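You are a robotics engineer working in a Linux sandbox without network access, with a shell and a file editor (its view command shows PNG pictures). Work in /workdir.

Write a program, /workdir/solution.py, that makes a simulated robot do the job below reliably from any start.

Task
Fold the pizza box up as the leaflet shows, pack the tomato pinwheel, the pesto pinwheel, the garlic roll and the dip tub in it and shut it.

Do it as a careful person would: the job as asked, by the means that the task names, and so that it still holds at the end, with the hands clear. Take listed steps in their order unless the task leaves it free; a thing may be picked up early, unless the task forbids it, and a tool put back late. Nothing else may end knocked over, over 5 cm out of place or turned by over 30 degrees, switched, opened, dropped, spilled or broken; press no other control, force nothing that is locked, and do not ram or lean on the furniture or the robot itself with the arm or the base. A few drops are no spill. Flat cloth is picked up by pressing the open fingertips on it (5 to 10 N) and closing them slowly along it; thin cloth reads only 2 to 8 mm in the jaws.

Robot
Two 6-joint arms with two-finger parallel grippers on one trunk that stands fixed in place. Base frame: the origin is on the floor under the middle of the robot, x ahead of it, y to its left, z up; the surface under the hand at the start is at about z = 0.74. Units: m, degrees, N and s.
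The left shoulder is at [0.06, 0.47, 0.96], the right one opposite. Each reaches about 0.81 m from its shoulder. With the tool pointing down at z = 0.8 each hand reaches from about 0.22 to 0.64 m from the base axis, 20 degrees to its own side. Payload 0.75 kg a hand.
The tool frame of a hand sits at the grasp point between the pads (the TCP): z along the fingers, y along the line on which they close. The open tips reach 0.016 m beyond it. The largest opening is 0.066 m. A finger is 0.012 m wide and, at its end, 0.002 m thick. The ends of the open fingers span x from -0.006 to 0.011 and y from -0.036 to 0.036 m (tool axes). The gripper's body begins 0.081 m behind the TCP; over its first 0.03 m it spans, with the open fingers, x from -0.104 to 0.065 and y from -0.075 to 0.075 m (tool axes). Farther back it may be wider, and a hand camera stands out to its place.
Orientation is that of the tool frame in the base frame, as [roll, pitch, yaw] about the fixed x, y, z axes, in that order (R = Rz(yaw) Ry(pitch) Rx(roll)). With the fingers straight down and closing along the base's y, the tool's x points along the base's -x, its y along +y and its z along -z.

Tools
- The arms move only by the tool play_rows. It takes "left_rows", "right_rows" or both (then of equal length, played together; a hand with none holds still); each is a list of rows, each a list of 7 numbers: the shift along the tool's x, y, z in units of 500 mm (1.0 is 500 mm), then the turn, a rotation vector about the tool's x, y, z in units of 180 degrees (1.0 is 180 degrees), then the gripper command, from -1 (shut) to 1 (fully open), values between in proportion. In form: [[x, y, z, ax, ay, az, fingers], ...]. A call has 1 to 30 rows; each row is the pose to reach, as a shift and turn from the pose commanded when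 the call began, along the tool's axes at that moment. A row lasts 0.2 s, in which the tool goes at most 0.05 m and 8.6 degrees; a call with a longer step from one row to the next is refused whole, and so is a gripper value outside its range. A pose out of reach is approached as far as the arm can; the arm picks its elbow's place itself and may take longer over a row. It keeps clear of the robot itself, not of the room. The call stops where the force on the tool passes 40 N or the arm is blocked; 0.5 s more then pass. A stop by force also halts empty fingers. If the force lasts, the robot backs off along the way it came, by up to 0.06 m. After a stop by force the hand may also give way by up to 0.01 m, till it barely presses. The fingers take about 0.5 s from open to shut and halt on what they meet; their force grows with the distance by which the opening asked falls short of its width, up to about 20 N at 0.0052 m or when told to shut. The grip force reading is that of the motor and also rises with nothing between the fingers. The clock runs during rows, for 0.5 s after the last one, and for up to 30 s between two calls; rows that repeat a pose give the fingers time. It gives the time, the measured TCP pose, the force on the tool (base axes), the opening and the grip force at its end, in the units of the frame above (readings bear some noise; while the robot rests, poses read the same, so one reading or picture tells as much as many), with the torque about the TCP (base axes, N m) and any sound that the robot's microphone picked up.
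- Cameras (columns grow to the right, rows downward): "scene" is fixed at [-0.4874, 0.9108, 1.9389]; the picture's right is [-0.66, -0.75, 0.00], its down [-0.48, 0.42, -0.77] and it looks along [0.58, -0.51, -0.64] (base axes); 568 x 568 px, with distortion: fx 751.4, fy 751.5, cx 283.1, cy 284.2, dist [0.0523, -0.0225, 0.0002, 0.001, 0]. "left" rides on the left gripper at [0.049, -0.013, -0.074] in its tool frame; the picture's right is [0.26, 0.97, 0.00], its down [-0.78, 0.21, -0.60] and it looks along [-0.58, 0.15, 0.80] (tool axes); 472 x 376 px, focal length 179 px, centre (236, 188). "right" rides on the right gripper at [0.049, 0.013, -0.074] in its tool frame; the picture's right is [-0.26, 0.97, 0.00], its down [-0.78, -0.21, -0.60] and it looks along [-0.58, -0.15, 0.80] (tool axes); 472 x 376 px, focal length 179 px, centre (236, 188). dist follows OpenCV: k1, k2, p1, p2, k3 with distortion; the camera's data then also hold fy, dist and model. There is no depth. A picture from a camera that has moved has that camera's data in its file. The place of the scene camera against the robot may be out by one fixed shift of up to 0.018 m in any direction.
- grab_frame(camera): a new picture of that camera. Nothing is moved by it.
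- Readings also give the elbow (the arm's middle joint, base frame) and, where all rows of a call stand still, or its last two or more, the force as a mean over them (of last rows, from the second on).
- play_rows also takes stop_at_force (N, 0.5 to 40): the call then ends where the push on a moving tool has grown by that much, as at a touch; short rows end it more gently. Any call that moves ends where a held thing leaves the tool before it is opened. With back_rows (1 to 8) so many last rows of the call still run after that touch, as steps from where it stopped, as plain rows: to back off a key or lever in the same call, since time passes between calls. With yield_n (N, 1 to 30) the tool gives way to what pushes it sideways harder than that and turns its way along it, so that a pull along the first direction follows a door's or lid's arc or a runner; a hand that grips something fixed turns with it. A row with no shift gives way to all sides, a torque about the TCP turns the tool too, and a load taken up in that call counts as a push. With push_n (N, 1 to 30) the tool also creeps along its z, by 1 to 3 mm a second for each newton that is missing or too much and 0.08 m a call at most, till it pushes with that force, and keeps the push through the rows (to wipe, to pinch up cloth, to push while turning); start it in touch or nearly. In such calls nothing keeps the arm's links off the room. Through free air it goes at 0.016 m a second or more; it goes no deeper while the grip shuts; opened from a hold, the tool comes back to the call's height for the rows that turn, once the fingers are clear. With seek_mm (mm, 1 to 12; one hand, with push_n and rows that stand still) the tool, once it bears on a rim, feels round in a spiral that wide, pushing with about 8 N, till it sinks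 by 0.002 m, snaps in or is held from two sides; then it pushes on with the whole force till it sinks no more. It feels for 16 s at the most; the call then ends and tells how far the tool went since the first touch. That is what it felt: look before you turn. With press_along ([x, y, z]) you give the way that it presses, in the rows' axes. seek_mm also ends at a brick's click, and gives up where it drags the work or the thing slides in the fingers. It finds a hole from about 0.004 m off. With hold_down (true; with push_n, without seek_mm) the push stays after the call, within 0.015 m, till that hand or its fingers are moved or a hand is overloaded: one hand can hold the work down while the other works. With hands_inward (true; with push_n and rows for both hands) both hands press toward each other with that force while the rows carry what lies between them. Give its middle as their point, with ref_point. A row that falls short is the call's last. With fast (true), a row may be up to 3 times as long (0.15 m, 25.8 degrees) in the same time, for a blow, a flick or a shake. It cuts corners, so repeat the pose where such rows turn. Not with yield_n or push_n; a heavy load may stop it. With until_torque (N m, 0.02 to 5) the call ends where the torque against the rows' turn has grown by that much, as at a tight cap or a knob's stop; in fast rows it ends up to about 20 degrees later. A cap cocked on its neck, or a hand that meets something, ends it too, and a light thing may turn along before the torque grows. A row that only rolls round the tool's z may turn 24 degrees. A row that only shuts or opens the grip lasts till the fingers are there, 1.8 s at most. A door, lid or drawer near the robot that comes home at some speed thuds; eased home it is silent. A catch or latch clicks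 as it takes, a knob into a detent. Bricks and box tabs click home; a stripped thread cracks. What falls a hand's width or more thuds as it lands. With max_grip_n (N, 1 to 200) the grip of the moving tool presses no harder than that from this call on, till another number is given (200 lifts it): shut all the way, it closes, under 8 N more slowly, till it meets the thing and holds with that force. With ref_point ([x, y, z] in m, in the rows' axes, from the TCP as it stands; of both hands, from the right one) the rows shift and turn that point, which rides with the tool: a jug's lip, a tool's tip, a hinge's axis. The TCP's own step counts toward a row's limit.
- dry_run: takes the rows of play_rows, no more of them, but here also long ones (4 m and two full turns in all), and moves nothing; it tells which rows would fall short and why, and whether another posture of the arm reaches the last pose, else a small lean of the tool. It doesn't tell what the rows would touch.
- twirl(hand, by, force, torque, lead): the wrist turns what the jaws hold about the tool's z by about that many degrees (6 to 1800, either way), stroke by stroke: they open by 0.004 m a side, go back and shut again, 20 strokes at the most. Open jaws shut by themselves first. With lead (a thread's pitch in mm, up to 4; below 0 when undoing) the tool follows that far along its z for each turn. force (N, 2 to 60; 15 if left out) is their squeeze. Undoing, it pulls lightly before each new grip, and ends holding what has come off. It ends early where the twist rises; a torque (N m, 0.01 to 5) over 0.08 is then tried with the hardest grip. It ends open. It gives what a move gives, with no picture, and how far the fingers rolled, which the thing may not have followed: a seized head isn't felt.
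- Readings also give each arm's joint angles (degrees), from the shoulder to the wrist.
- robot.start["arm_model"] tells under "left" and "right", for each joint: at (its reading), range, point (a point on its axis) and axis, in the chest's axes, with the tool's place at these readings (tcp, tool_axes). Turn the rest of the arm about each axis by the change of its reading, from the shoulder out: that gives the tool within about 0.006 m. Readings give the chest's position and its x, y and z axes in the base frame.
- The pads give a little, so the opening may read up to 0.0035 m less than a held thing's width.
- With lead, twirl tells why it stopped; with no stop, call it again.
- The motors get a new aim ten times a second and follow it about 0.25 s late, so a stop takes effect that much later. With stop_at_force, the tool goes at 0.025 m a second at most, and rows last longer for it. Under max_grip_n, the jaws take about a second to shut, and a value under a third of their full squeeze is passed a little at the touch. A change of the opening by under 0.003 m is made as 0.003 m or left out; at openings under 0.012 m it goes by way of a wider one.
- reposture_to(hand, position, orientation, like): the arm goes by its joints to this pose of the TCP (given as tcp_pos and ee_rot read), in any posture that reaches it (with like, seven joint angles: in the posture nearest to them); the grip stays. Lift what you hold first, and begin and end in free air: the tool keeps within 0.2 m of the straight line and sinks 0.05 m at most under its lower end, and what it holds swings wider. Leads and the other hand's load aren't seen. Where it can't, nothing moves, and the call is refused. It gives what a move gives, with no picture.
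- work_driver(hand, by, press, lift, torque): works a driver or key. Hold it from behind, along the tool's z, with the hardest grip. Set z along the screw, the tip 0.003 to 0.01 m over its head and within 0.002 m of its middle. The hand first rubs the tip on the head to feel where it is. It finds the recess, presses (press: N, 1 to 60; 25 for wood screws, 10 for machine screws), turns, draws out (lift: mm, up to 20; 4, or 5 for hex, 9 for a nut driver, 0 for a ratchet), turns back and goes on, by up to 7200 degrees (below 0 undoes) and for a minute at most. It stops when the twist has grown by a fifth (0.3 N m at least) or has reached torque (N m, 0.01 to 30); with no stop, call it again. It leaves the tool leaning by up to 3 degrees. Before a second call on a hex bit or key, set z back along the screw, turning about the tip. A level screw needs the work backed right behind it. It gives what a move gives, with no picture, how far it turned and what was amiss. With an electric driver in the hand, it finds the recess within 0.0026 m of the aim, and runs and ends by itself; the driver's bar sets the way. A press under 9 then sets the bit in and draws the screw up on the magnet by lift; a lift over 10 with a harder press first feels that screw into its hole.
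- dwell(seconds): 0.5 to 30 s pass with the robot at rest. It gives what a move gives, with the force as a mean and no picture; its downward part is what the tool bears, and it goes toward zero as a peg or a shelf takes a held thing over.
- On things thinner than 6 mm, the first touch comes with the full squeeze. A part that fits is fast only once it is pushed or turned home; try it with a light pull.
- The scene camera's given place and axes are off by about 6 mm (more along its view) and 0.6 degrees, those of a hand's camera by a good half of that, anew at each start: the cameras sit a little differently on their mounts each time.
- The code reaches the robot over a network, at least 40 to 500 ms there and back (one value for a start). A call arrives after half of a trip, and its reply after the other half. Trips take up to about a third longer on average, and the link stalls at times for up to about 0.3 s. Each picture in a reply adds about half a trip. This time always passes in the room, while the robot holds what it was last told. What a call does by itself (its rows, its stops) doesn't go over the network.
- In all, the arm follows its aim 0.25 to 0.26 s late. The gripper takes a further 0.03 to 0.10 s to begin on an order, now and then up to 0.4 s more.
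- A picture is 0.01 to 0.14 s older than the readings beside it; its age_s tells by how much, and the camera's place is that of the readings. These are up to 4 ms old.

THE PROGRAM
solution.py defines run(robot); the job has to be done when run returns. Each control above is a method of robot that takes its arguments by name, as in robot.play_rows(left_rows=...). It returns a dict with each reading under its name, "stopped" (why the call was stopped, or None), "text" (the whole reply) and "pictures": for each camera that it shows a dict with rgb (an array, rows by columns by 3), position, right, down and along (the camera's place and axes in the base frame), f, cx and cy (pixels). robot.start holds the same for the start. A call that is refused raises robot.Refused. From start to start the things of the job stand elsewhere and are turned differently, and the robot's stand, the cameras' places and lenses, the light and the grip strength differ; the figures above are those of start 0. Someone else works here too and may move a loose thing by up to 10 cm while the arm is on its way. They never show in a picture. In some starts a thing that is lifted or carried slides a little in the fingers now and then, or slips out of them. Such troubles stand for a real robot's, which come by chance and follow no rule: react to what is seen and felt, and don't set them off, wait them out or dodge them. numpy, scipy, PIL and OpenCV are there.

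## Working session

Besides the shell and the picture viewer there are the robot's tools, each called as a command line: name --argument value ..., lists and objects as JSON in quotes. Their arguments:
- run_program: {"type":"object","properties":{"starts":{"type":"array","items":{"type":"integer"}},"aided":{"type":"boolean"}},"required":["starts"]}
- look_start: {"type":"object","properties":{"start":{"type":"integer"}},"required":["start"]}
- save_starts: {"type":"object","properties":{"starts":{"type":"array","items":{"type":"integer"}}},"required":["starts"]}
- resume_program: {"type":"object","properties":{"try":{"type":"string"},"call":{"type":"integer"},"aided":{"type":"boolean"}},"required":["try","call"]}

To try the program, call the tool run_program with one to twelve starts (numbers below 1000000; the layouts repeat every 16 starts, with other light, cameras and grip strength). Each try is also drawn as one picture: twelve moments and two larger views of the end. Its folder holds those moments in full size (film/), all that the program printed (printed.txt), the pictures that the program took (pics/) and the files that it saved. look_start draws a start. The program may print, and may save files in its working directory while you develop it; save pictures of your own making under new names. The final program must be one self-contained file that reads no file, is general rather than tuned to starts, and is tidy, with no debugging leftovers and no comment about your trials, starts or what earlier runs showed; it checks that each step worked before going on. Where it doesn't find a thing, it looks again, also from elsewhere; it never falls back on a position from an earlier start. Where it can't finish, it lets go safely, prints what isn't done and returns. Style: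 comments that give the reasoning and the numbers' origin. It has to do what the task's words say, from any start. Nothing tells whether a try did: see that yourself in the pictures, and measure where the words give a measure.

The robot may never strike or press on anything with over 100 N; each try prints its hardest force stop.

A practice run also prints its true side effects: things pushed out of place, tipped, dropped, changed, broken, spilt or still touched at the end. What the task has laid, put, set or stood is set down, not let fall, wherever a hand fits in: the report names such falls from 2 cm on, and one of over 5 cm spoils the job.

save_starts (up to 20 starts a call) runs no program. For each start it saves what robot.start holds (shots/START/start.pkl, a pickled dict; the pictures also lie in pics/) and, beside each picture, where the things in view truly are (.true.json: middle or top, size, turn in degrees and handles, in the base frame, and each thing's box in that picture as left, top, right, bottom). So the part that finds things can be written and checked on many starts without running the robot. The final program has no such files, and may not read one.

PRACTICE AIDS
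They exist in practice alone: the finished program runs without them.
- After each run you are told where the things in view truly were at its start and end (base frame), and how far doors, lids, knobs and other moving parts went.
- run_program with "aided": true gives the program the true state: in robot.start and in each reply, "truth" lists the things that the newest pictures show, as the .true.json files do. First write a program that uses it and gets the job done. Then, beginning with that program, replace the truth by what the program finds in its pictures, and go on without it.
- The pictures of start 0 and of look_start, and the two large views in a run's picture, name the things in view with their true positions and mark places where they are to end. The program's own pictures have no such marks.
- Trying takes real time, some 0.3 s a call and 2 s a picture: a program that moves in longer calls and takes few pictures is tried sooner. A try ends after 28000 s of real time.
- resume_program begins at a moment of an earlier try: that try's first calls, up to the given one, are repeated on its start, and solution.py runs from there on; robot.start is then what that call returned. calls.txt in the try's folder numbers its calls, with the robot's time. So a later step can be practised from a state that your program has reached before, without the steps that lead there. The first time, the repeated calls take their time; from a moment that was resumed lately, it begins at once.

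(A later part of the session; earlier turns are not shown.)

```bash
cd /workdir && cat src/d_move.py
```

```text
# ---------------------------------------------------------------- moving

# Where a joint comes to rest against its command (degrees), after rising and after falling:
# a fixed part plus a part per N m of the arm's weight. Measured on slow steps in free air.
TRAIL_RISING = (vec(-0.18, -0.27, -0.49, -0.15, -0.25, -0.1), vec(0, 0.061, 0.11, 0, 0.27, 0))
TRAIL_FALLING = (vec(0.17, 0.62, 0.21, 0.15, 0.19, 0.1), vec(0, 0.242, 0.167, 0, 0.27, 0))
# The middle of the line between the two fingertips, in tool axes.
TIP = vec(2.5, 0, 16)
OPEN = 66.0
# The joints' servo stiffness (N m a degree) and the range that they may be sent to.
STIFFNESS = vec(2.5, 4.6, 4.0, 1.4, 0.65, 0.2)
LOWEST, HIGHEST = vec(-170, -100, 22, -170, 4, -170), vec(170, 69, 170, 170, 120, 170)
# The left arm's joints are read mirrored, and the third of the seven readings is a joint that doesn't exist.
SENSE = {"left": vec(-1, 1, 1, -1, 1, -1), "right": np.ones(6)}
OTHER = {"left": "right", "right": "left"}
# Parked, an arm is folded up beside the work, where it hides little from the scene camera and its own looks on.
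PARK = {"left": (vec(290, 410, 920), tool(-40, 22)), "right": (vec(290, -410, 920), tool(40, 22))}


class Arm:
    """One arm: its joints as read (q) and as wanted (goal), and the pose last sent, which allows for their give."""

    def __init__(self, hand, reading, estimate):
        self.hand, self.est = hand, estimate
        self.read(reading)
        self.gap = OPEN
        self.halt()

    def halt(self):
        """At the start and after a stop the last command is known only from where the arm has sagged to."""
        self.goal, self.way, self.adrift = self.q.copy(), np.zeros(6), True
        self.sent = forward(self.hand, self.q - self.trail(self.q))[:2]
        self.relax()

    def read(self, r):
        h = self.hand
        p, R = np.array(r[h + "_tcp_pos"]) * 1000, Rotation.from_euler("xyz", r[h + "_ee_rot"], degrees=True)
        self.q = inverse(h, p, R.as_matrix())
        if self.q is None:
            self.q = np.delete(r[h + "_joint angles"], 2) * SENSE[h]
        self.width = r[h + "_grip_width"] * 1000

    def trail(self, q):
        load = weight_torque(self.hand, q)
        rising, falling = (a + b * load for a, b in (TRAIL_RISING, TRAIL_FALLING))
        return (rising * (1 + self.way) + falling * (1 - self.way)) / 2

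    def pose(self, q=None):
        """Where the fingertips truly are, and the tool's true axes."""
        q = self.q if q is None else q
        p, R = forward(self.hand, q + self.est.joint_error(self.hand, q))[:2]
        return p + R @ TIP, R

    def aim(self):
        return self.pose(self.goal)

    def lag(self):
        return norm(self.aim()[0] - self.pose()[0])

    def reaches(self, p, R):
        q = inverse(self.hand, p - R @ TIP, R)
        return q is not None and (q >= LOWEST).all() and (q <= HIGHEST).all()

    def joints_for(self, p, R):
        q = inverse(self.hand, p - R @ TIP, R)
        if not self.reaches(p, R):
            raise Trouble(f"the {self.hand} arm can't reach {np.round(p)}")
        return q - self.est.joint_error(self.hand, q)

    def relax(self):
        self.push, self.trim = np.zeros(3), np.zeros(6)

    def lever(self, q):
        """Joint torques (N m) for each newton at the fingertips."""
        p, R, axes, at = forward(self.hand, q)
        return np.cross(axes, p + R @ TIP - at) / 1000

    def command(self, q):
        """The pose to send so that the joints come to rest at q, given the way each one turns."""
        self.way = np.clip(self.way + (q - self.goal) / 0.06, -1, 1)
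        self.goal = q
        return forward(self.hand, q - self.trail(q) + self.trim + self.lever(q) @ self.push / STIFFNESS)[:2]


class Rig:
    """The robot with both arms steered by true fingertip poses."""

    def __init__(self, robot):
        self.robot, self.reply, self.est, self.clicks = robot, robot.start, Estimate(), 0
        self.arm = {h: Arm(h, robot.start, self.est) for h in HANDS}
        # What the arms keep out of on their way, as corners of blocks: furniture and the zone of the board.
        self.blocks = {"table": ((265, -900, 0), (2000, 900, 740)), "stand": ((-900, -900, 0), (180, 900, 838)),
                       "leaflet": ((640, -240, 0), (900, 240, 1050)), "board": ((290, 185, 0), (700, 420, BOARD)),
                       "food": ((295, 200, 0), (695, 410, 783))}

    def took(self, reply):
        self.reply = reply
        self.clicks += str(reply.get("heard")).count("click")
        for arm in self.arm.values():
            arm.read(reply)

    def anchor(self, hand):
        """Rows are relative to the last command, so where that is in doubt it is set by an absolute move."""
        p, R = self.arm[hand].sent
        angles = Rotation.from_matrix(R).as_euler("xyz", degrees=True)
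        like = np.insert(self.arm[hand].goal * SENSE[hand], 2, 0)
        self.took(self.robot.reposture_to(hand=hand, position=(p / 1000).tolist(), orientation=angles.tolist(),
                                          like=like.tolist()))
        self.arm[hand].adrift = False
        self.check()

    def check(self):
        """A stop of either arm drops the commands of both."""
        why = self.reply["stopped"] or next((k for k in self.reply if "out of reach" in k), None)
        lost = re.search(r"\((\w+) hand\): the held thing left", why or "")
        if lost and self.arm[lost[1]].gap > 0:
            # Card between open fingers passes for a held thing. Nothing is lost, so take up the commands again.
            for hand in HANDS:
                self.anchor(hand)
        elif why:
            for arm in self.arm.values():
                arm.halt()
            raise Trouble(why)

    def play(self, tracks, **options):
        """tracks: for each hand a list of (joints, gap), one a row."""
        count = max(len(t) for t in tracks.values())
        poses = {h: [(*self.arm[h].sent, self.arm[h].gap)] for h in tracks}
        for k in range(count):
            new = {}
            for h, track in tracks.items():
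                q, gap, *push = track[min(k, len(track) - 1)]
                self.arm[h].push = push[0] if push else self.arm[h].push
                new[h] = self.arm[h].command(q) + (gap,)
            # The limits of a row are 50 mm and 8.6 degrees.
            parts = int(np.ceil(max(1, *(max(norm(new[h][0] - poses[h][-1][0]) / 48,
                                             norm(turn_vec(poses[h][-1][1].T @ new[h][1])) / 8.3) for h in tracks))))
            for h, (p, R, gap) in new.items():
                p0, R0, _ = poses[h][-1]
                w = turn_vec(R0.T @ R)
                poses[h] += [(p0 + (p - p0) * j / parts, R0 @ turn(w * j / parts), gap) for j in range(1, parts + 1)]
        first, total = 1, len(poses[h])
        for h in tracks:
            if self.arm[h].adrift:
                self.anchor(h)
        while first < total:
            rows = {}
            for h in tracks:
                p0, R0 = self.arm[h].sent
                rows[h + "_rows"] = [np.r_[R0.T @ (p - p0) / 500, turn_vec(R0.T @ R) / 180,
                                           np.clip(2 * gap / OPEN - 1, -1, 1)].tolist()
                                     for p, R, gap in poses[h][first:first + 30]]
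            self.took(self.robot.play_rows(**rows, **options))
            last = re.search(r"in row (\d+)", self.reply["stopped"] or "")
            first = min(total, first + (int(last[1]) if last else 30))
            for h in tracks:
                *self.arm[h].sent, self.arm[h].gap = poses[h][first - 1]
            self.check()

    def track(self, hand, points, step):
        """Rows along straight lines through (tip, axes[, gap[, push]]) points, `step` mm a row."""
        arm = self.arm[hand]
        (p0, R0), gap0, push0, rows = arm.aim(), arm.gap, arm.push, []
        for point in points:
            p, R, gap, push = tuple(point) + (gap0, push0)[len(point) - 2:]
            w = turn_vec(R0.T @ R)
            n = int(np.ceil(max(norm(p - p0) / step, norm(w) / min(7.0, step * 0.6), abs(gap - gap0) / (2 * step),
                                norm(push - push0) / 6, 1e-3)))
            for k in np.arange(1, n + 1) / n:
                rows.append((arm.joints_for(p0 + (p - p0) * k, R0 @ turn(w * k)), gap0 + (gap - gap0) * k,
                             push0 + (push - push0) * k))
            p0, R0, gap0, push0 = p, R, gap, push
        if step < 8:
            # Take up the joints' friction before the tips have anywhere to go.
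            lead = rows[0][0] - arm.goal
            rows.insert(0, (arm.goal + np.clip(lead, -0.12, 0.12), arm.gap))
        return rows

    def move(self, step=35.0, rest=0, options=None, **paths):
        tracks = {h: self.track(h, path, step) for h, path in paths.items()}
        self.play({h: t + t[-1:] * rest for h, t in tracks.items()}, **options or {})

    def distances(self, spheres):
        """How far some spheres are from the furniture, the food and the box."""
        p, r = spheres[:, :3], spheres[:, 3]
        to_block = lambda p, lo, hi: (np.linalg.norm(p - np.clip(p, lo, hi), axis=1) - r).min()
        far = {name: to_block(p, lo, hi) for name, (lo, hi) in self.blocks.items()}
        far["box"] = min(to_block((p - t) @ R, *PANEL_BLOCK[name]) for name, (R, t) in self.shape.items())
        return far

    def room(self, hand, q, gap):
        mine, other = balls(hand, q + self.est.joint_error(hand, q), gap), self.arm[OTHER[hand]]
        return dict(self.distances(mine), arm=apart(mine, balls(other.hand, other.goal, other.gap)))

    def route(self, hand, q1, gap):
        """Joint rows through free air: straight in the joints if that is clear, else over the top."""
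        arm = self.arm[hand]
        self.shape = self.est.panels()
        widest = max(gap, arm.gap)
        free = lambda q: min(self.room(hand, q, widest).values())

        def raised(q, by):
            p, R = arm.pose(q)
            back = unit((SHOULDER[hand] - p) * [1, 1, 0])
            for share in (0, 0.3, 0.6, 1):
                if arm.reaches(p + by * (UP + share * back), R):
                    return arm.joints_for(p + by * (UP + share * back), R)
            return q

        def rows(*stops):
            out = []
            for a, b in zip(stops, stops[1:]):
                n = int(np.ceil(max(abs(b - a) / vec(3, 3, 3.5, 6, 6, 7)) + 1e-6))
                out += [a + (b - a) * k / n for k in range(1, n + 1)]
            return out

        q0, home = arm.goal, arm.joints_for(*PARK[hand])
        enough = min(15, free(q0) - 1, free(q1) - 1)
        ways = [(), *[(raised(q0, by), raised(q1, by)) for by in (30, 70, 120)]]
        ways += [(ways[2][0], home, ways[2][1]), (ways[3][0], home, ways[3][1])]
        best = None
        for way in ways:
            track = rows(q0, *way, q1)
            least = min(map(free, track))
            if best is None or least > best[0]:
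                best = least, track
            if least >= enough:
                break
        if best[0] < min(enough, 0) - 3:
            raise Trouble(f"the {hand} hand has no free way")
        return best[1]

    def travel(self, hand, p, R, gap, rest=0):
        track = self.route(hand, self.arm[hand].joints_for(p, R), gap)
        self.play({hand: [(q, gap) for q in track + track[-1:] * rest]})

    def settle(self, hand, within=1.5, most=12.0, tries=3):
        """Make up for the give of the joints under load, by at most `most` mm."""
        arm = self.arm[hand]
        for _ in range(tries):
            miss = arm.lag()
            if miss < within or most <= 0:
                break
            arm.trim = arm.trim + (arm.goal - arm.q) * min(0.9, most / miss)
            most -= 0.9 * miss
            self.play({hand: [(arm.goal, arm.gap)] * 2})

    def look(self, name):
        pic = self.robot.grab_frame(camera=name)["pictures"][name]
        cam = self.est.place(Camera(name, pic, self.arm[name].q if name in HANDS else None))
        for hand, arm in self.arm.items():
            if hand == name:
                cam.hide_fingers(*arm.pose(), arm.width)
            else:
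                cam.hide_arm(balls(hand, arm.q + self.est.joint_error(hand, arm.q), arm.gap))
        return cam

    def park(self, hand):
        self.arm[hand].relax()
        self.travel(hand, *PARK[hand], OPEN)

    def withdraw(self):
        """From any state: let go, draw both hands back along their fingers and up, and park them."""
        for hand, arm in self.arm.items():
            if arm.q[2] < 24 and arm.pose()[0][2] > TABLE + 200:
                # The elbow is straight at 11 degrees. From there it bends the right way only as the hand goes down.
                bent = arm.q + (30 - arm.q[2]) * vec(0, 0.15, 1, 0, -1.15, 0)
                self.play({hand: [(q, arm.gap) for q in np.linspace(arm.q, bent, 7)]})
            p, R = arm.pose()
            arm.goal, arm.trim = arm.q, np.zeros(6)
            gap = min(OPEN, max(arm.gap, arm.width + 20))
            way = [p - 30 * R[:, 2] + up * UP for up in (0, 35, 70) if p[2] + up < TABLE + 160]
            with suppress(Trouble):
                self.move(step=10, options={"max_grip_n": 200},
                          **{hand: [(p, R, gap, NONE)] + [(to, R) for to in way if arm.reaches(to, R)]})
        for hand in sorted(HANDS, key=lambda h: -self.arm[h].pose()[0][2]):
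            self.park(hand)
```

```bash
cd /workdir && sed -n 300,350p src/f_job.py && cat src/c_est.py
```

```text
        if self.clicks < 2:
            self.seat_tabs()
        if not self.front_stands():
            raise Trouble("the front wall has sprung back")
        # A push on top of the wall takes the tabs all the way home.
        top, R = vec(0, 82, 54), jaws(X, 15, -Y, -4)
        self.go("left", (top + 20 * UP, R, 0))
        self.slide(4, rest=3, left=[(top, R), (top, R, 0, -20 * UP)])
        self.lift("left", 30)
        if self.clicks < 2 and again < TRIES - 1:
            raise Trouble("the tabs haven't clicked")
        for name in (*FRONT, "near", "far", "near front ear", "far front ear"):
            self.est.expect(name, 89.5, 0.5)
        self.carry("right", 420, -30, 0)
        self.let_go("right")
        self.park("right")

    # ---- the lid's flaps

    def float_lid(self, again=0):
        """Crease the back a little, so that it keeps the lid a finger's height off the table."""
        self.grip_front()
        self.carry("left", 438, 55, -3)
        hook = Hook("right", (0, -86.5), -Y, vec(50.1, 162.4, 41.3), 35, X, 15)
        self.go("right", hook.at(270, 65))
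        self.recheck()
        self.pitch("left", 88, -7)
        self.get_under(hook, up=9)
        self.pitch("left", 88, 7, -5 * UP)
        top = 41 + 4 * again
        self.slide(10, right=[hook.bending((a, min(a, 9), 1), 0.5) for a in np.linspace(6, top, 5)])
        down = [hook.bending((a, 0, 0), 0) for a in np.linspace(top, 6, 5)]
        self.slide(12, right=down + [hook.at(275, 25), hook.at(275, 80)])
        self.let_go("left")
        self.survey(*({"back": a} for a in (9, 0, 3, 6, 12, 15)))
        if self.angle("back") < 5.5:
            raise Trouble("the lid lies on the table")

    def lid_flap(self, again, name, hand, end, place):
        """Hook a flap of the floating lid, pin the lid down and bend the flap over to `end`."""
        s = {"far wing": 1, "near wing": -1, "flap": 0}[name]
        # The wings have to find their way in by themselves; the flap is pushed in later.
        least = kept(end) - (12 if s else 28)
        if again and self.measure(name, self.angle(name)) > least + 5:
            return
        if self.angle("back") < 4.5:
            self.float_lid(again)
        if norm(self.est.box()[1][:2] - place[:2]) > 25 or abs(wrap(self.yaw() - place[2])) > 5:
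            self.park("right")
            self.grip_front()
            self.carry("left", *place)
# ---------------------------------------------------------------- seeing

# A hull round one finger of the shut hand, a little wider than its outline in the pictures: tool axes, from the tip.
FINGER = np.array([(7, -1, 1), (7, 4, 1), (-6, -1, 1), (19, -1, -50), (21, 30, -45), (25, 35, -85), (-25, -1, -85)])


class Camera:
    """A picture with the place it was taken from."""

    def __init__(self, name, pic, q=None):
        self.name, self.q = name, q
        self.given = (np.array(pic["position"]) * 1000, np.array([pic["right"], pic["down"], pic["along"]]).T)
        self.p, self.R = self.given
        self.f = vec(pic["f"], pic.get("fy", pic["f"]))
        self.centre = vec(pic["cx"], pic["cy"]) - 0.5
        self.dist = np.array(pic["dist"]) if "dist" in pic else None
        im = cv2.GaussianBlur(np.asarray(pic["rgb"], np.float32), (0, 0), 0.7)
        self.light, self.brown = im.mean(2), im[..., 0] - im[..., 2]
        # Log ratios of the colours don't change in a shadow. The grey table gives the colour cast.
        red, green, blue = np.log(im + 4).transpose(2, 0, 1)
        grey = (abs(red - blue) < 0.2) & (self.light > 60)
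        self.warm, self.red = (c - (np.median(c[grey]) if grey.any() else 0) for c in (red - blue, red - green))
        # 1 for card (warm 0.53, red 0.2), -1 for grey, 0 for wood (red 0.37) and for the black robot.
        self.card = np.where(self.warm > 0.27, (self.red < 0.3) & (self.light > 25), -1.0 * (self.light > 62))
        self.card = self.card.astype(np.float32)

    def hide(self, mask):
        """Leave out the robot: its shiny parts would pass for table, and its dark ones, lit by the card, for card."""
        self.card[(mask > 0) & ((self.card < 0) | (self.light < 62))] = 0

    def hide_arm(self, spheres):
        depth = (spheres[:, :3] - self.p) @ self.R[:, 2]
        mask = np.zeros(self.card.shape, np.uint8)
        for u, r, d in zip(self.project(spheres[:, :3]), spheres[:, 3], depth):
            if d > 1.5 * r:
                cv2.circle(mask, np.clip(u, -9999, 9999).astype(int).tolist(), int(1.25 * r * self.f[0] / d), 1, -1)
        self.hide(mask)

    def hide_fingers(self, tips, R, gap):
        """For the hand that carries the camera."""
        mask = np.zeros(self.card.shape, np.uint8)
        for side in (1, -1):
            corners = self.project((FINGER + Y * gap / 2) * vec(1, side, 1) @ R.T + tips)
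            cv2.fillConvexPoly(mask, cv2.convexHull(corners.astype(np.int32)), 1)
        self.hide(mask)

    def project(self, P):
        Q = (P - self.p) @ self.R
        x = Q[..., :2] / np.maximum(Q[..., 2:], 1.0)
        if self.dist is not None:
            k1, k2, p1, p2, k3 = self.dist
            r2, a, b = np.minimum((x * x).sum(-1, keepdims=True), 1), x[..., :1], x[..., 1:]
            x = x * (1 + r2 * (k1 + r2 * (k2 + r2 * k3))) + np.concatenate(
                [2 * p1 * a * b + p2 * (r2 + 2 * a * a), p1 * (r2 + 2 * b * b) + 2 * p2 * a * b], -1)
        return x * self.f + self.centre

    def sample(self, image, u, outside=np.nan):
        return map_coordinates(image, [u[..., 1], u[..., 0]], order=1, cval=outside)


# Layout of the estimate: for each arm 6 joint offsets, 2 flexes under weight and the camera's seat
# (shift, turn); the scene camera's seat; the box's x, y, table height and yaw; one angle a crease.
ARM_AT = {"left": 0, "right": 14}
SCENE_AT, BOX_AT, CREASE_AT = 28, 34, 38
STATE = CREASE_AT + len(NAMES)
# From this angle on a crease can stand against the table like a cut edge.
SHARP_CREASE = 50
# Three straight edges of each open fingertip, in tool axes: a point, the next one, and one inside the finger.
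FINGER_EDGES = np.array([[(a + d * k) * side, (a + d * (k + 0.02)) * side, vec(2.5, 36, 4) * side]
                         for a, d in ((vec(-2.5, 33, 16), vec(9.8, 0, 0)), (vec(7.3, 35.1, 16), vec(4.2, 8.4, -20)),
                                      (vec(-2.5, 33, 16), vec(-6, 1.6, -20)))
                         for k in (0.15, 0.3, 0.5, 0.7, 0.85) for side in (vec(1, 1, 1), vec(1, -1, 1))])


class Estimate:
    """All that is only known from pictures, as one Gaussian, updated picture by picture."""

    def __init__(self):
        self.forget()

    def forget(self):
        """The spreads cover the stated errors: 2 to 6 degrees at the tool, up to 18 mm for the scene camera."""
        arm = [0.8, 0.5, 0.5, 2.2, 1.3, 3.0, 0.05, 0.1, 3, 3, 3, 0.4, 0.4, 0.4]
        spread = vec(*arm, *arm, 12, 12, 12, 0.7, 0.7, 0.7, 20, 20, 0.5, 4, *[0.02] * len(NAMES))
        self.x, self.C = np.zeros(STATE), np.diag(spread ** 2)
        # The search for the blank starts from the middle of the table between the arms.
        self.x[BOX_AT:BOX_AT + 3] = 470, 0, TABLE

    def joint_error(self, hand, q, x=None):
        x = (self.x if x is None else x)[ARM_AT[hand]:]
        return x[:6] + vec(0, x[6], x[7], 0, 0, 0) * weight_torque(hand, q)

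    def box(self, x=None):
        x = self.x if x is None else x
        return Rz(x[BOX_AT + 3]), x[BOX_AT:BOX_AT + 3].copy()

    def angles(self, x=None):
        return dict(zip(NAMES, (self.x if x is None else x)[CREASE_AT:STATE]))

    def panels(self, x=None):
        return fold(self.angles(x), *self.box(x))

    def reset(self, i, value, spread):
        self.x[i] = value
        self.C[i, :] = self.C[:, i] = 0
        self.C[i, i] = spread ** 2

    def expect(self, name, angle, spread):
        self.reset(CREASE_AT + NAMES.index(name), angle, spread)

    def shaken(self, shift, yaw):
        for i, s in ((0, shift), (1, shift), (3, yaw)):
            self.C[BOX_AT + i, BOX_AT + i] += s * s

    def moved(self, x, y, yaw, spread):
        self.x[BOX_AT:BOX_AT + 2], self.x[BOX_AT + 3] = (x, y), yaw
        self.shaken(spread, spread / 2 + 1)

    def seat(self, cam, x):
        """Put the camera where x says (x[STATE:] is this picture's own small error).

        Returns the screws (index, turn axis, point, shift) by which the entries of x move it."""
        p, R = cam.given
        eye, none = np.eye(3), np.zeros(3)
        if cam.name == "scene":
            i, pivot, frame, screws = SCENE_AT, p, eye, []
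        else:
            a = ARM_AT[cam.name]
            p0, R0 = forward(cam.name, cam.q)[:2]
            pivot, frame, axes, at = forward(cam.name, cam.q + self.joint_error(cam.name, cam.q, x))
            p, R, i = pivot + frame @ R0.T @ (p - p0), frame @ R0.T @ R, a + 8
            load = weight_torque(cam.name, cam.q)
            screws = [(a + j, axes[j], at[j], none) for j in range(6)]
            screws += [(a + 5 + j, axes[j] * load[j], at[j], none) for j in (1, 2)]
        for first, axes in ((i, frame), (STATE, eye)):
            p, R = p + axes @ x[first:first + 3], turn(axes @ x[first + 3:first + 6]) @ R
            screws += [(first + j, none, p, axes[:, j]) for j in range(3)]
            screws += [(first + 3 + j, axes[:, j], p, none) for j in range(3)]
        cam.p, cam.R = p, R
        return screws

    def place(self, cam):
        self.seat(cam, np.r_[self.x, np.zeros(6)])
        return cam

    def rims(self, cam, x):
        """The rim samples on the faces that look toward the camera: places and outward normals."""
        panels = self.panels(x)
        P, N = np.zeros((len(EDGE_PANEL), 3)), np.zeros((len(EDGE_PANEL), 3))
        facing = np.zeros(len(EDGE_PANEL))
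        for k, name in enumerate(NAMES):
            R, t = panels[name]
            m = EDGE_PANEL == k
            mid = EDGE_PLACE[m] @ R[:, :2].T + R[:, 2] * CARD / 2 + t
            facing[m] = (cam.p - mid) @ R[:, 2] / np.linalg.norm(cam.p - mid, axis=1)
            P[m] = mid + np.outer(np.sign(facing[m]), R[:, 2] * CARD / 2)
            N[m] = EDGE_NORMAL[m] @ R[:, :2].T
        return panels, P, N, facing

    @staticmethod
    def crossings(cam, panels, P):
        """For the sight line to each point: is card in front of it, is card behind it?"""
        ray = P - cam.p
        depth = np.linalg.norm(ray, axis=1)
        before, behind = np.zeros(len(P), bool), np.zeros(len(P), bool)
        for name, (R, t) in panels.items():
            o, d = (cam.p - t) @ R, ray @ R
            s = (CARD / 2 - o[2]) / np.where(abs(d[:, 2]) < 1e-6, 1e-6, d[:, 2])
            hit = (s > 0) & inside(PANELS[name][3], o[:2] + s[:, None] * d[:, :2])
            before |= hit & (s * depth < depth - 2)
            behind |= hit & (s * depth >= depth - 2)
        return before, behind

    def fit_fingers(self, cam):
        """The open fingertips in a hand's own picture tell how its camera is shifted on its mount."""
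        p, R = forward(cam.name, cam.q)[:2]
        cam.p, cam.R = cam.given
        shift, light = np.zeros(3), np.log(cam.light + 10)
        for step, count in ((1, 11), (0.25, 4)):
            shifts = shift + step * np.array(list(product(range(-count, count + 1), repeat=3)))
            u, ahead, within = np.moveaxis(cam.project((FINGER_EDGES - shifts[:, None, None]) @ R.T + p), 2, 0)
            n = (ahead - u)[..., ::-1] * [1, -1]
            n *= np.sign(((u - within) * n).sum(-1, keepdims=True)) / np.linalg.norm(n, axis=-1, keepdims=True)
            contrast = (cam.sample(light, u + n, 0) - cam.sample(light, u - n, 0)).mean(1)
            shift = shifts[contrast.argmax()]
        if contrast.max() > 0.3:
            for k in range(3):
                self.reset(ARM_AT[cam.name] + 8 + k, shift[k], 0.6)

    def search(self, cams, span, turns, gain=0.06):
        """Try the box at every 4 mm within `span` and at these yaws; move it if it covers card far better there.

        Returns whether it moved, and the share of its area that is now seen on card, summed over the cameras."""
        panels, cell, storey = fold(self.angles()), 4.0, 12.0
        P = np.concatenate([FACES[name] @ R.T + t for name, (R, t) in panels.items()])
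        level = np.round((P[:, 2] - 2) / storey).clip(0).astype(int)
        m, n = int(span / cell), int(np.hypot(*P[:, :2].T).max() / cell) + 2
        ticks, (_, c) = np.arange(-m - n, m + n + 1) * cell, self.box()
        maps = np.zeros((level.max() + 1, len(ticks), len(ticks)), np.float32)
        for k, cam in product(set(level), cams):
            grid = np.stack(np.meshgrid(ticks, ticks, 2 + k * storey, indexing="ij"), -1)[:, :, 0] + c
            maps[k] += cam.sample(cam.card, cam.project(grid), 0) * ((grid - cam.p) @ cam.R[:, 2] > 25)
        windows = sliding_window_view(maps, (2 * m + 1, 2 * m + 1), (1, 2))
        yaws = self.x[BOX_AT + 3] + np.r_[0, turns]
        scores = np.array([windows[(level, *(np.round((P @ Rz(yaw).T)[:, :2] / cell).astype(int) + n).T)].mean(0)
                           for yaw in yaws])
        k, i, j = np.unravel_index(scores.argmax(), scores.shape)
        moved = scores.max() > scores[0, m - 1:m + 2, m - 1:m + 2].max() + gain
        if moved:
            self.reset(BOX_AT, c[0] + (i - m) * cell, 8)
            self.reset(BOX_AT + 1, c[1] + (j - m) * cell, 8)
            self.reset(BOX_AT + 3, wrap(yaws[k]), 3)
        return moved, scores.max()

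    def apparent(self, cam):
        """Where this camera alone would put the box."""
        alone = deepcopy(self)
        alone.search([cam], 120, (), gain=0)
        return alone.box()[1]

    def aim_scene(self, cam, apparent):
        """Turn the scene camera so that what it saw at `apparent` lies where the hands found the box."""
        by = np.degrees(np.cross(unit(apparent - cam.p), unit(self.box()[1] - cam.p)))
        for k in range(3):
            self.reset(SCENE_AT + 3 + k, by[k], 0.4)

    def choose(self, cams, options):
        """Of some sets of crease angles, the one whose outline covers most card and least table.

        A rim as wide as the estimate's error, 2.5 mm, doesn't count against any. The first set is
        the expected one, and stands unless another is better by 500 square mm."""
        scores = np.zeros(len(options))
        scores[0] = 500
        for k, option in enumerate(options):
            panels = fold({**self.angles(), **option}, *self.box())
            outlines = [RIMS[name] @ R.T + t for name, (R, t) in panels.items()]
            for cam in cams:
                covered = np.zeros(cam.card.shape, np.uint8)
                for P in outlines:
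                    cv2.fillPoly(covered, [np.clip(cam.project(P) * 4, -40000, 40000).astype(np.int32)], 1, shift=2)
                at = next(iter(option))
                R, t = self.panels()[at]
                pixel = norm(R @ RIMS[at].mean(0) + t - cam.p) / cam.f[0]
                rim = np.ones((2 * round(2.5 / pixel) + 1,) * 2)
                scores[k] += pixel ** 2 * (np.sum(cam.card[cv2.dilate(covered, rim) > 0] > 0)
                                           - np.sum(cam.card[cv2.erode(covered, rim) > 0] < 0))
        return options[scores.argmax()]

    def update(self, cam, rounds=7):
        """Pull the estimate onto the card's edges in a picture. Returns (matched, expected) samples."""
        own = [0.2] * 3 + [0.01] * 3 if cam.name == "scene" else [0.7] * 3 + [0.15] * 3
        prior = np.r_[self.x, np.zeros(6)]
        C = np.zeros((STATE + 6, STATE + 6))
        C[:STATE, :STATE], C[STATE:, STATE:] = self.C, np.diag(vec(*own) ** 2)
        info, x, wide = np.linalg.inv(C), prior.copy(), C
        level = np.percentile(cam.brown, 92)
        # A crease shows as an edge once it is well folded. It belongs to the later of its two panels.
        cut = (EDGE_BEYOND < 0) | (self.x[CREASE_AT + np.maximum(EDGE_PANEL, EDGE_BEYOND)] > SHARP_CREASE)
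        robot = cv2.dilate((cv2.blur(cam.light, (7, 7)) < 48).astype(np.float32), np.ones((5, 5)))
        for k in range(rounds):
            screws = self.seat(cam, x)
            panels, P, N, facing = self.rims(cam, x)
            u = cam.project(P)
            ok = cut & ((P - cam.p) @ cam.R[:, 2] > 25) & (abs(facing) > 0.12)
            ok &= cam.sample(robot, u, 1) == 0
            i = np.flatnonzero(ok)
            before, behind = self.crossings(cam, panels, P[i] + N[i] * 1.5)
            i = i[~before & ~behind]
            P, N, u = P[i], N[i], u[i]
            if len(i) < 8:
                return 0, len(i)
            D = np.stack([cam.project(P + e * 0.1) - u for e in np.eye(3)], -1) * 10
            tangent = np.cross(np.array([panels[n][0][:, 2] for n in NAMES])[EDGE_PANEL[i]], N)
            n = np.einsum("nij,nj->ni", D, tangent)[:, ::-1] * [1, -1]
            n /= np.linalg.norm(n, axis=1)[:, None] + 1e-9
            n *= np.sign(np.einsum("ni,nij,nj->n", n, D, N))[:, None]
            g = np.einsum("ni,nij->nj", n, D)
            J = np.zeros((len(i), STATE + 6))
            swing = lambda axis, at: (g * np.cross(np.radians(axis), P - at)).sum(1)
            for j, axis, at, shift in screws:
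                J[:, j] = -swing(axis, at) - g @ shift
            J[:, BOX_AT:BOX_AT + 3] = g
            J[:, BOX_AT + 3] = swing(UP, x[BOX_AT:BOX_AT + 3])
            for j, name in enumerate(NAMES):
                R, t = panels[name]
                J[:, CREASE_AT + j] = swing(R @ PANELS[name][2], R @ PANELS[name][1] + t) * MOVED_BY[EDGE_PANEL[i], j]
            # Search as far as the doubt that is left; it is narrowed from round to round.
            reach = np.clip(2.5 * np.sqrt(((J @ wide) * J).sum(1)), 2.5, 30)
            s = np.arange(-np.ceil(reach.max()) - 1.5, np.ceil(reach.max()) + 1.6, 0.5)
            line = u[:, None] + s[:, None] * n[:, None]
            profile = cam.sample(cam.brown, line)
            fall, s = np.nan_to_num(profile[:, :-4] - profile[:, 4:]), s[2:-2]
            fall[cam.sample(robot, line[:, 2:-2], 1) > 0] = 0
            best = np.argmax(fall * np.exp(-0.4 * (s / reach[:, None]) ** 2) * (abs(s) <= reach[:, None]), 1)
            best, row = np.clip(best, 1, len(s) - 2), np.arange(len(i))
            a, b, c = fall[row, best - 1], fall[row, best], fall[row, best + 1]
            miss = s[best] + 0.5 * np.clip((a - c) / (2 * np.minimum(a - 2 * b + c, -1e-6)), -1, 1)
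            found = (b > 0.2 * level) & (a > 0) & (c > 0)
            step, scale = np.zeros(STATE + 6), np.maximum(0.6, reach / 5)
            for _ in range(5):
                # Neighbouring samples share their errors, so four of them count as one.
                w = found / (1 + ((miss - J @ step) / scale) ** 2) ** 1.5 / scale ** 2 / 4
                H = info + J.T @ (J * w[:, None])
                step = np.linalg.solve(H, J.T @ (w * miss) + info @ (prior - x))
            x = x + step
            post = np.linalg.inv(H)
            wide = post + C * 0.3 ** (k + 1)
        good = found & (abs(miss - J @ step) < 1.2)
        self.seat(cam, x)
        self.x, self.C = x[:STATE], (post + post.T)[:STATE, :STATE] / 2
        return int(good.sum()), len(i)
```

```bash
cd /workdir && cat src/b_box.py src/c_food.py && cat fz.sh hack_fuzz.py build.py sm.sh lg.sh lf.sh ha.sh hack_abort.py
```

```text
# ---------------------------------------------------------------- the box

# Box frame: origin on the table under the middle of the base, +y toward the front wall, -y toward
# the lid, +x toward the side that is far from the robot. Outlines are those of the flat blank,
# as measured in pictures of it.
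CARD = 3.0


def mirror(outline):
    return [(-x, y) for x, y in outline[::-1]]


def both(half):
    return half + mirror(half)


def blank():
    """name: (parent, a point of its crease, the crease's axis for folding inward, outline)."""
    panels = {
        "base": (None, (0, 0), (0, 0), both([(81.5, -86.5), (81.5, 86.5)])),
        "front": ("base", (0, 86.5), (1, 0), both([(81.6, 86.5), (81.6, 136.5)])),
        "top": ("front", (0, 136.5), (1, 0), both([(78, 136.5), (78, 143.6)])),
        "inner": ("top", (0, 143.6), (1, 0),
                  both([(78, 143.6), (75.5, 192), (62, 192), (60, 195), (29, 195), (27, 192)])),
        "back": ("base", (0, -86.5), (-1, 0), both([(81.4, -136.6), (81.4, -86.5)])),
        "lid": ("back", (0, -136.6), (-1, 0), both([(77.2, -299), (77.3, -136.6)])),
        "flap": ("lid", (0, -299), (-1, 0), both([(60, -340.3), (71, -299)])),
    }
    for s, side in ((1, "far"), (-1, "near")):
        f = (lambda outline: outline) if s > 0 else mirror
        panels[side] = ("base", (81.5 * s, 0), (0, -s),
                        f([(81.5, -83.3), (131.5, -83.3), (131.5, 83.3), (81.5, 83.3)]))
        panels[side + " front ear"] = (side, (0, 83.3), (1, 0), f(
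            [(84.9, 83.3), (129.7, 83.3), (129.7, 123.8), (119, 142.4), (84.9, 142.4)]))
        panels[side + " back ear"] = (side, (0, -83.3), (-1, 0), f(
            [(84.9, -139.4), (119.2, -139.4), (129.7, -120), (129.7, -83.3), (84.9, -83.3)]))
        panels[side + " wing"] = ("lid", (77.3 * s, 0), (0, -s), f(
            [(77.3, -291), (117.9, -275.5), (118, -188), (109.8, -169.3), (101.4, -156.6),
             (93.5, -148.6), (86, -143.3), (77.3, -141.8)]))
    return {k: (v[0], vec(*v[1], CARD / 2), vec(*v[2], 0), np.array(v[3], float)) for k, v in panels.items()}


PANELS = blank()
NAMES = list(PANELS)
PANEL_BLOCK = {k: (np.r_[v[3].min(0), 0], np.r_[v[3].max(0), CARD]) for k, v in PANELS.items()}
# The outlines in short steps, so that they can be drawn even where a corner lies behind a camera.
RIMS = {k: np.array([(*p, CARD / 2) for a, b in zip(v[3], np.roll(v[3], -1, 0))
                     for p in np.linspace(a, b, 8, endpoint=False)]) for k, v in PANELS.items()}
SLOT = [(26.8, 77), (26.8, 81.5), (63.2, 81.5), (63.2, 77)]


def inside(outline, p):
    a, b = outline[:, None], np.roll(outline, -1, 0)[:, None]
    across = (a[..., 1] > p[:, 1]) != (b[..., 1] > p[:, 1])
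    x = a[..., 0] + (b[..., 0] - a[..., 0]) * (p[:, 1] - a[..., 1]) / (b[..., 1] - a[..., 1] + 1e-9)
    return (across & (p[:, 0] < x)).sum(0) % 2 == 1


def face_samples():
    """Points spread evenly over each panel, from a 10 mm lattice that is askew to its edges."""
    P = np.array([(x, y, CARD / 2) for x, y in product(range(-380, 380, 10), repeat=2)]) @ Rz(31.7).T
    return {name: P[inside(panel[3], P)] for name, panel in PANELS.items()}


def edge_samples():
    """Points every 4 mm along the panels' rims: panel, place, outward normal, the panel beyond a crease."""
    rims = [(n, PANELS[n][3]) for n in NAMES] + [("base", np.array(s)) for s in (SLOT, mirror(SLOT))]
    panel, place, normal, beyond = [], [], [], []
    for name, outline in rims:
        for a, b in zip(outline, np.roll(outline, -1, 0)):
            length = norm(b - a)
            if length < 4:
                continue
            count, t = max(1, int(length / 4)), (b - a) / length
            p = a + np.outer(1.5 + (np.arange(count) + 0.5) / count * (length - 3), t)
            n = vec(t[1], -t[0])
            other = np.full(count, -1)
            for k, m in enumerate(NAMES):
                if m != name:
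                    other[inside(PANELS[m][3], p + n)] = k
            panel += [NAMES.index(name)] * count
            place += list(p)
            normal += [n] * count
            beyond += list(other)
    return np.array(panel), np.array(place), np.array(normal), np.array(beyond)


FACES = face_samples()
EDGE_PANEL, EDGE_PLACE, EDGE_NORMAL, EDGE_BEYOND = edge_samples()


def ancestry():
    moves = np.zeros((len(NAMES), len(NAMES)), bool)
    for i, name in enumerate(NAMES):
        while name != "base":
            moves[i, NAMES.index(name)] = True
            name = PANELS[name][0]
    return moves


MOVED_BY = ancestry()


def fold(angles, R=np.eye(3), t=np.zeros(3)):
    """For each panel the map (R, t) from the flat blank to its folded place."""
    out = {"base": (R, t)}
    for name, (parent, pivot, axis, _) in PANELS.items():
        if parent:
            Rp, tp = out[parent]
            Q = turn(axis * angles.get(name, 0.0))
            out[name] = (Rp @ Q, tp + Rp @ (pivot - Q @ pivot))
    return out


# ---------------------------------------------------------------- the food

# name: (height of the rings that show it, width in the jaws, its place in the box, the hand's azimuth there).
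# The places are 62 mm apart, which leaves room for the wings beside them. The jaws open along a diagonal,
# where there is most room; at the back it is the one that passes between the ears.
FOOD = {"tomato pinwheel": (23, 52, (31, -32), -45), "pesto pinwheel": (23, 52, (-31, -32), 45),
        "garlic roll": (15, 42, (31, 30), -45), "dip tub": (29, 46, (-31, 30), -45)}
FOOD_RADIUS = 27.0


def spot_food(cam, name, around, span, taken=()):
    """The likeliest place of a food within `span` of a point on the surface that it stands on, or None.

    The picture is laid onto the level of the food's rings, a point a mm. A filter for circular symmetry
    answers to spiral, lid and outline alike, and not to the board's grain; colour tells which food it is."""
    ticks = np.arange(-span - 32, span + 33.0)
    grid = np.stack(np.meshgrid(ticks, ticks, FOOD[name][0], indexing="ij"), -1)[:, :, 0] + around
    u = cam.project(grid)
    light, red, warm = (cam.sample(c, u, 0) for c in (cam.light, cam.red, cam.warm))
    seen = ((warm > 0.3) | (light > 62)) & ((grid - cam.p) @ cam.R[:, 2] > 25)
    x, y = np.mgrid[-32:33, -32:33]

    def mean(image, inner, outer, kernel=1):
        ring = (np.hypot(x, y) >= inner) & (np.hypot(x, y) <= outer)
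        return fftconvolve(image, ring * kernel / ring.sum(), "valid").real

    def rings(image, faint, inner, outer):
        gx, gy = np.gradient(image)
        direction = (gx + 1j * gy) ** 2 / (gx * gx + gy * gy + faint ** 2)
        return mean(direction, inner, outer, np.exp(-2j * np.arctan2(y, x)))

    def between(value, low, high):
        return np.clip(np.minimum(value - low, high - value) / 0.06 + 0.5, 0, 1)

    share, shade = mean(seen * 1.0, 0, 18), np.log(light + 10)
    redness, warmth = (mean(c * seen, 0, 18) / np.maximum(share, 0.3) for c in (red, warm))
    spiral = rings(shade, 0.02, 5, 20)
    outline = (rings(shade, 0.02, 24, 27.5) + rings(red, 0.015, 24, 27.5)) / 2
    # Mean redness: roll 0.26, pesto 0.3, tomato 0.45, the tub's label 0.9 (less in a glare) in a white rim.
    # Dough is warm in colour all over.
    if name == "dip tub":
        score = (outline + rings(red, 0.015, 17, 22)) / 2 * between(mean(warm, 22, 24), -1, 0.45) * (redness > 0.1)
    elif name == "garlic roll":
        score = (1.4 * outline - abs(spiral - 0.05)) * between(redness, 0.15, 0.38) * between(warmth, 0.58, 1.1)
    else:
        low, high = (0.37, 0.64) if name == "tomato pinwheel" else (0.15, 0.38)
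        score = spiral * between(redness, low, high) * between(mean(1.0 * (warm > 0.35), 0, 23), 0.85, 2)
    places = grid[32:-32, 32:-32] - UP * FOOD[name][0]
    for p in taken:
        score[np.linalg.norm((places - p)[..., :2], axis=2) < FOOD_RADIUS] = 0
    score *= share > 0.7
    best = np.unravel_index(score.argmax(), score.shape)
    # A food in plain view scores 0.5 to 0.9, its look-alikes up to 0.36.
    return places[best] if score[best] > 0.38 else None


#!/bin/bash
# fz.sh SEED PROB
python3 build.py; echo "SEED=$1; PROB=$2; COUNT={'finding': 26, 'far side': 20, 'near side': 17, 'near back ear': 13, 'far back ear': 11, 'near front ear': 9, 'far front ear': 5, 'raising': 10, 'locking': 17, 'floating': 10, 'near wing': 15, 'far wing': 20, 'the flap': 11, 'packing': 8, 'shutting': 23}" >> solution.py; cat hack_fuzz.py >> solution.py

_J2=Job
class Job(_J2):
    def __init__(s,robot):
        super().__init__(robot); _ST['rng']=np.random.default_rng(int(abs(robot.start['left_tcp_pos'][0])*1e4)+SEED); _ST['left']=None
    def attempt(s,title,step):
        r=_ST['rng']; n=next((v for k,v in COUNT.items() if k in title),0)
        _ST['left']=int(r.integers(n)) if n and r.random()<PROB else None
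        return super().attempt(title,step)
    def play(s,tracks,**o):
        if _ST['left'] is not None:
            _ST['left']-=1
            if _ST['left']<0:
                _ST['left']=None; n=max(map(len,tracks.values())); k=int(_ST['rng'].integers(1,n+1))
                super().play({h:t[:k] for h,t in tracks.items()},**o)
                fr=[f.function for f in inspect.stack()[1:8] if f.function not in('play','move','slide','travel','go','attempt','run')]
                for a in s.arm.values(): a.halt()
                raise Trouble(f"FUZZ {'<'.join(fr[:3])} {k}/{n}")
        super().play(tracks,**o)
#!/usr/bin/env python3
"""build.py final | build.py [stop=TITLE] [RUN CHECKPOINT]"""
import sys,glob,pickle,base64,zlib
s='\n\n'.join(open(f).read().strip('\n')+'\n' for f in sorted(glob.glob('src/[a-y]_*.py')))
args=[a for a in sys.argv[1:] if not a.startswith('stop=')]; stop=next((a[5:] for a in sys.argv if a.startswith('stop=')),None)
if args!=['final']:
    res=None
    if args:
        run=glob.glob(f'runs/{args[0]}*')[0]; ck=pickle.load(open(run+'/ck.pkl','rb'))
        name=next(k for k in ck if args[1] in k); n,st=ck[name]
        res=(n,base64.b64encode(zlib.compress(st)).decode(),name); print('resume',run,n,name)
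    s+=f'RESUME={res!r}\nSTOP={stop!r}\n'+open('src/dev.py').read()
compile(s,'solution.py','exec'); open('solution.py','w').write(s)
#!/bin/bash
# summary of a run: troubles, stops and the last state
for d in runs/$1*; do echo "== $d $(grep -c . $d/calls.txt) calls"; grep -E 'PRINT|Error|passed its limit|out of reach' $d/log.txt | grep -v '!!' | cut -c1-130; grep '== done' $d/log.txt | tail -1 | cut -c1-200; done
#!/bin/bash
# lg.sh run from to [width]
awk -F'[][]' -v a=$2 -v b=$3 '$2>=a && $2<=b' runs/$1*/log.txt | grep -v -E '^\[[0-9]+\] (park|lift|settle|anchor|withdraw|find_blank)[^=]*(=[^=]*=[^=]*)?$' | sed -e 's/ the commanded pose.*//' -e 's/ [0-9.]*s$//' -e 's/tomat=[^ ]* //; s/pesto=[^ ]* //; s/garli=[^ ]* //; s/dipt=[^ ]* //' | cut -c1-${4:-150}
#!/bin/bash
./lg.sh $1 0 900 150 | grep -E 'crease_top|prop_front|roll_front|seat_tabs|PRINT|done|withdraw l|front=[0-9]*/' | sed -e 's/<lock_front//; s/<roll_front//; s/pizza=[^ ]* //; s/!! stopped.*/!!/; s/!! None.*\] //; s/survey est.*\]//' | cut -c1-100 | head -${2:-50}
#!/bin/bash
# ha.sh RUN ABORTS
python3 build.py "stop=locking" $1 "raising the front"; echo "ABORT='$2'" >> solution.py; cat hack_abort.py >> solution.py

_J2=Job
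class Job(_J2):
    ab=list(ABORT)
    def roll_front(s):
        if s.ab and s.ab[0]=='a': s.ab.pop(0); raise Trouble('abort a')
        super().roll_front()
        if s.ab and s.ab[0]=='c': s.ab.pop(0); raise Trouble('abort c')
```

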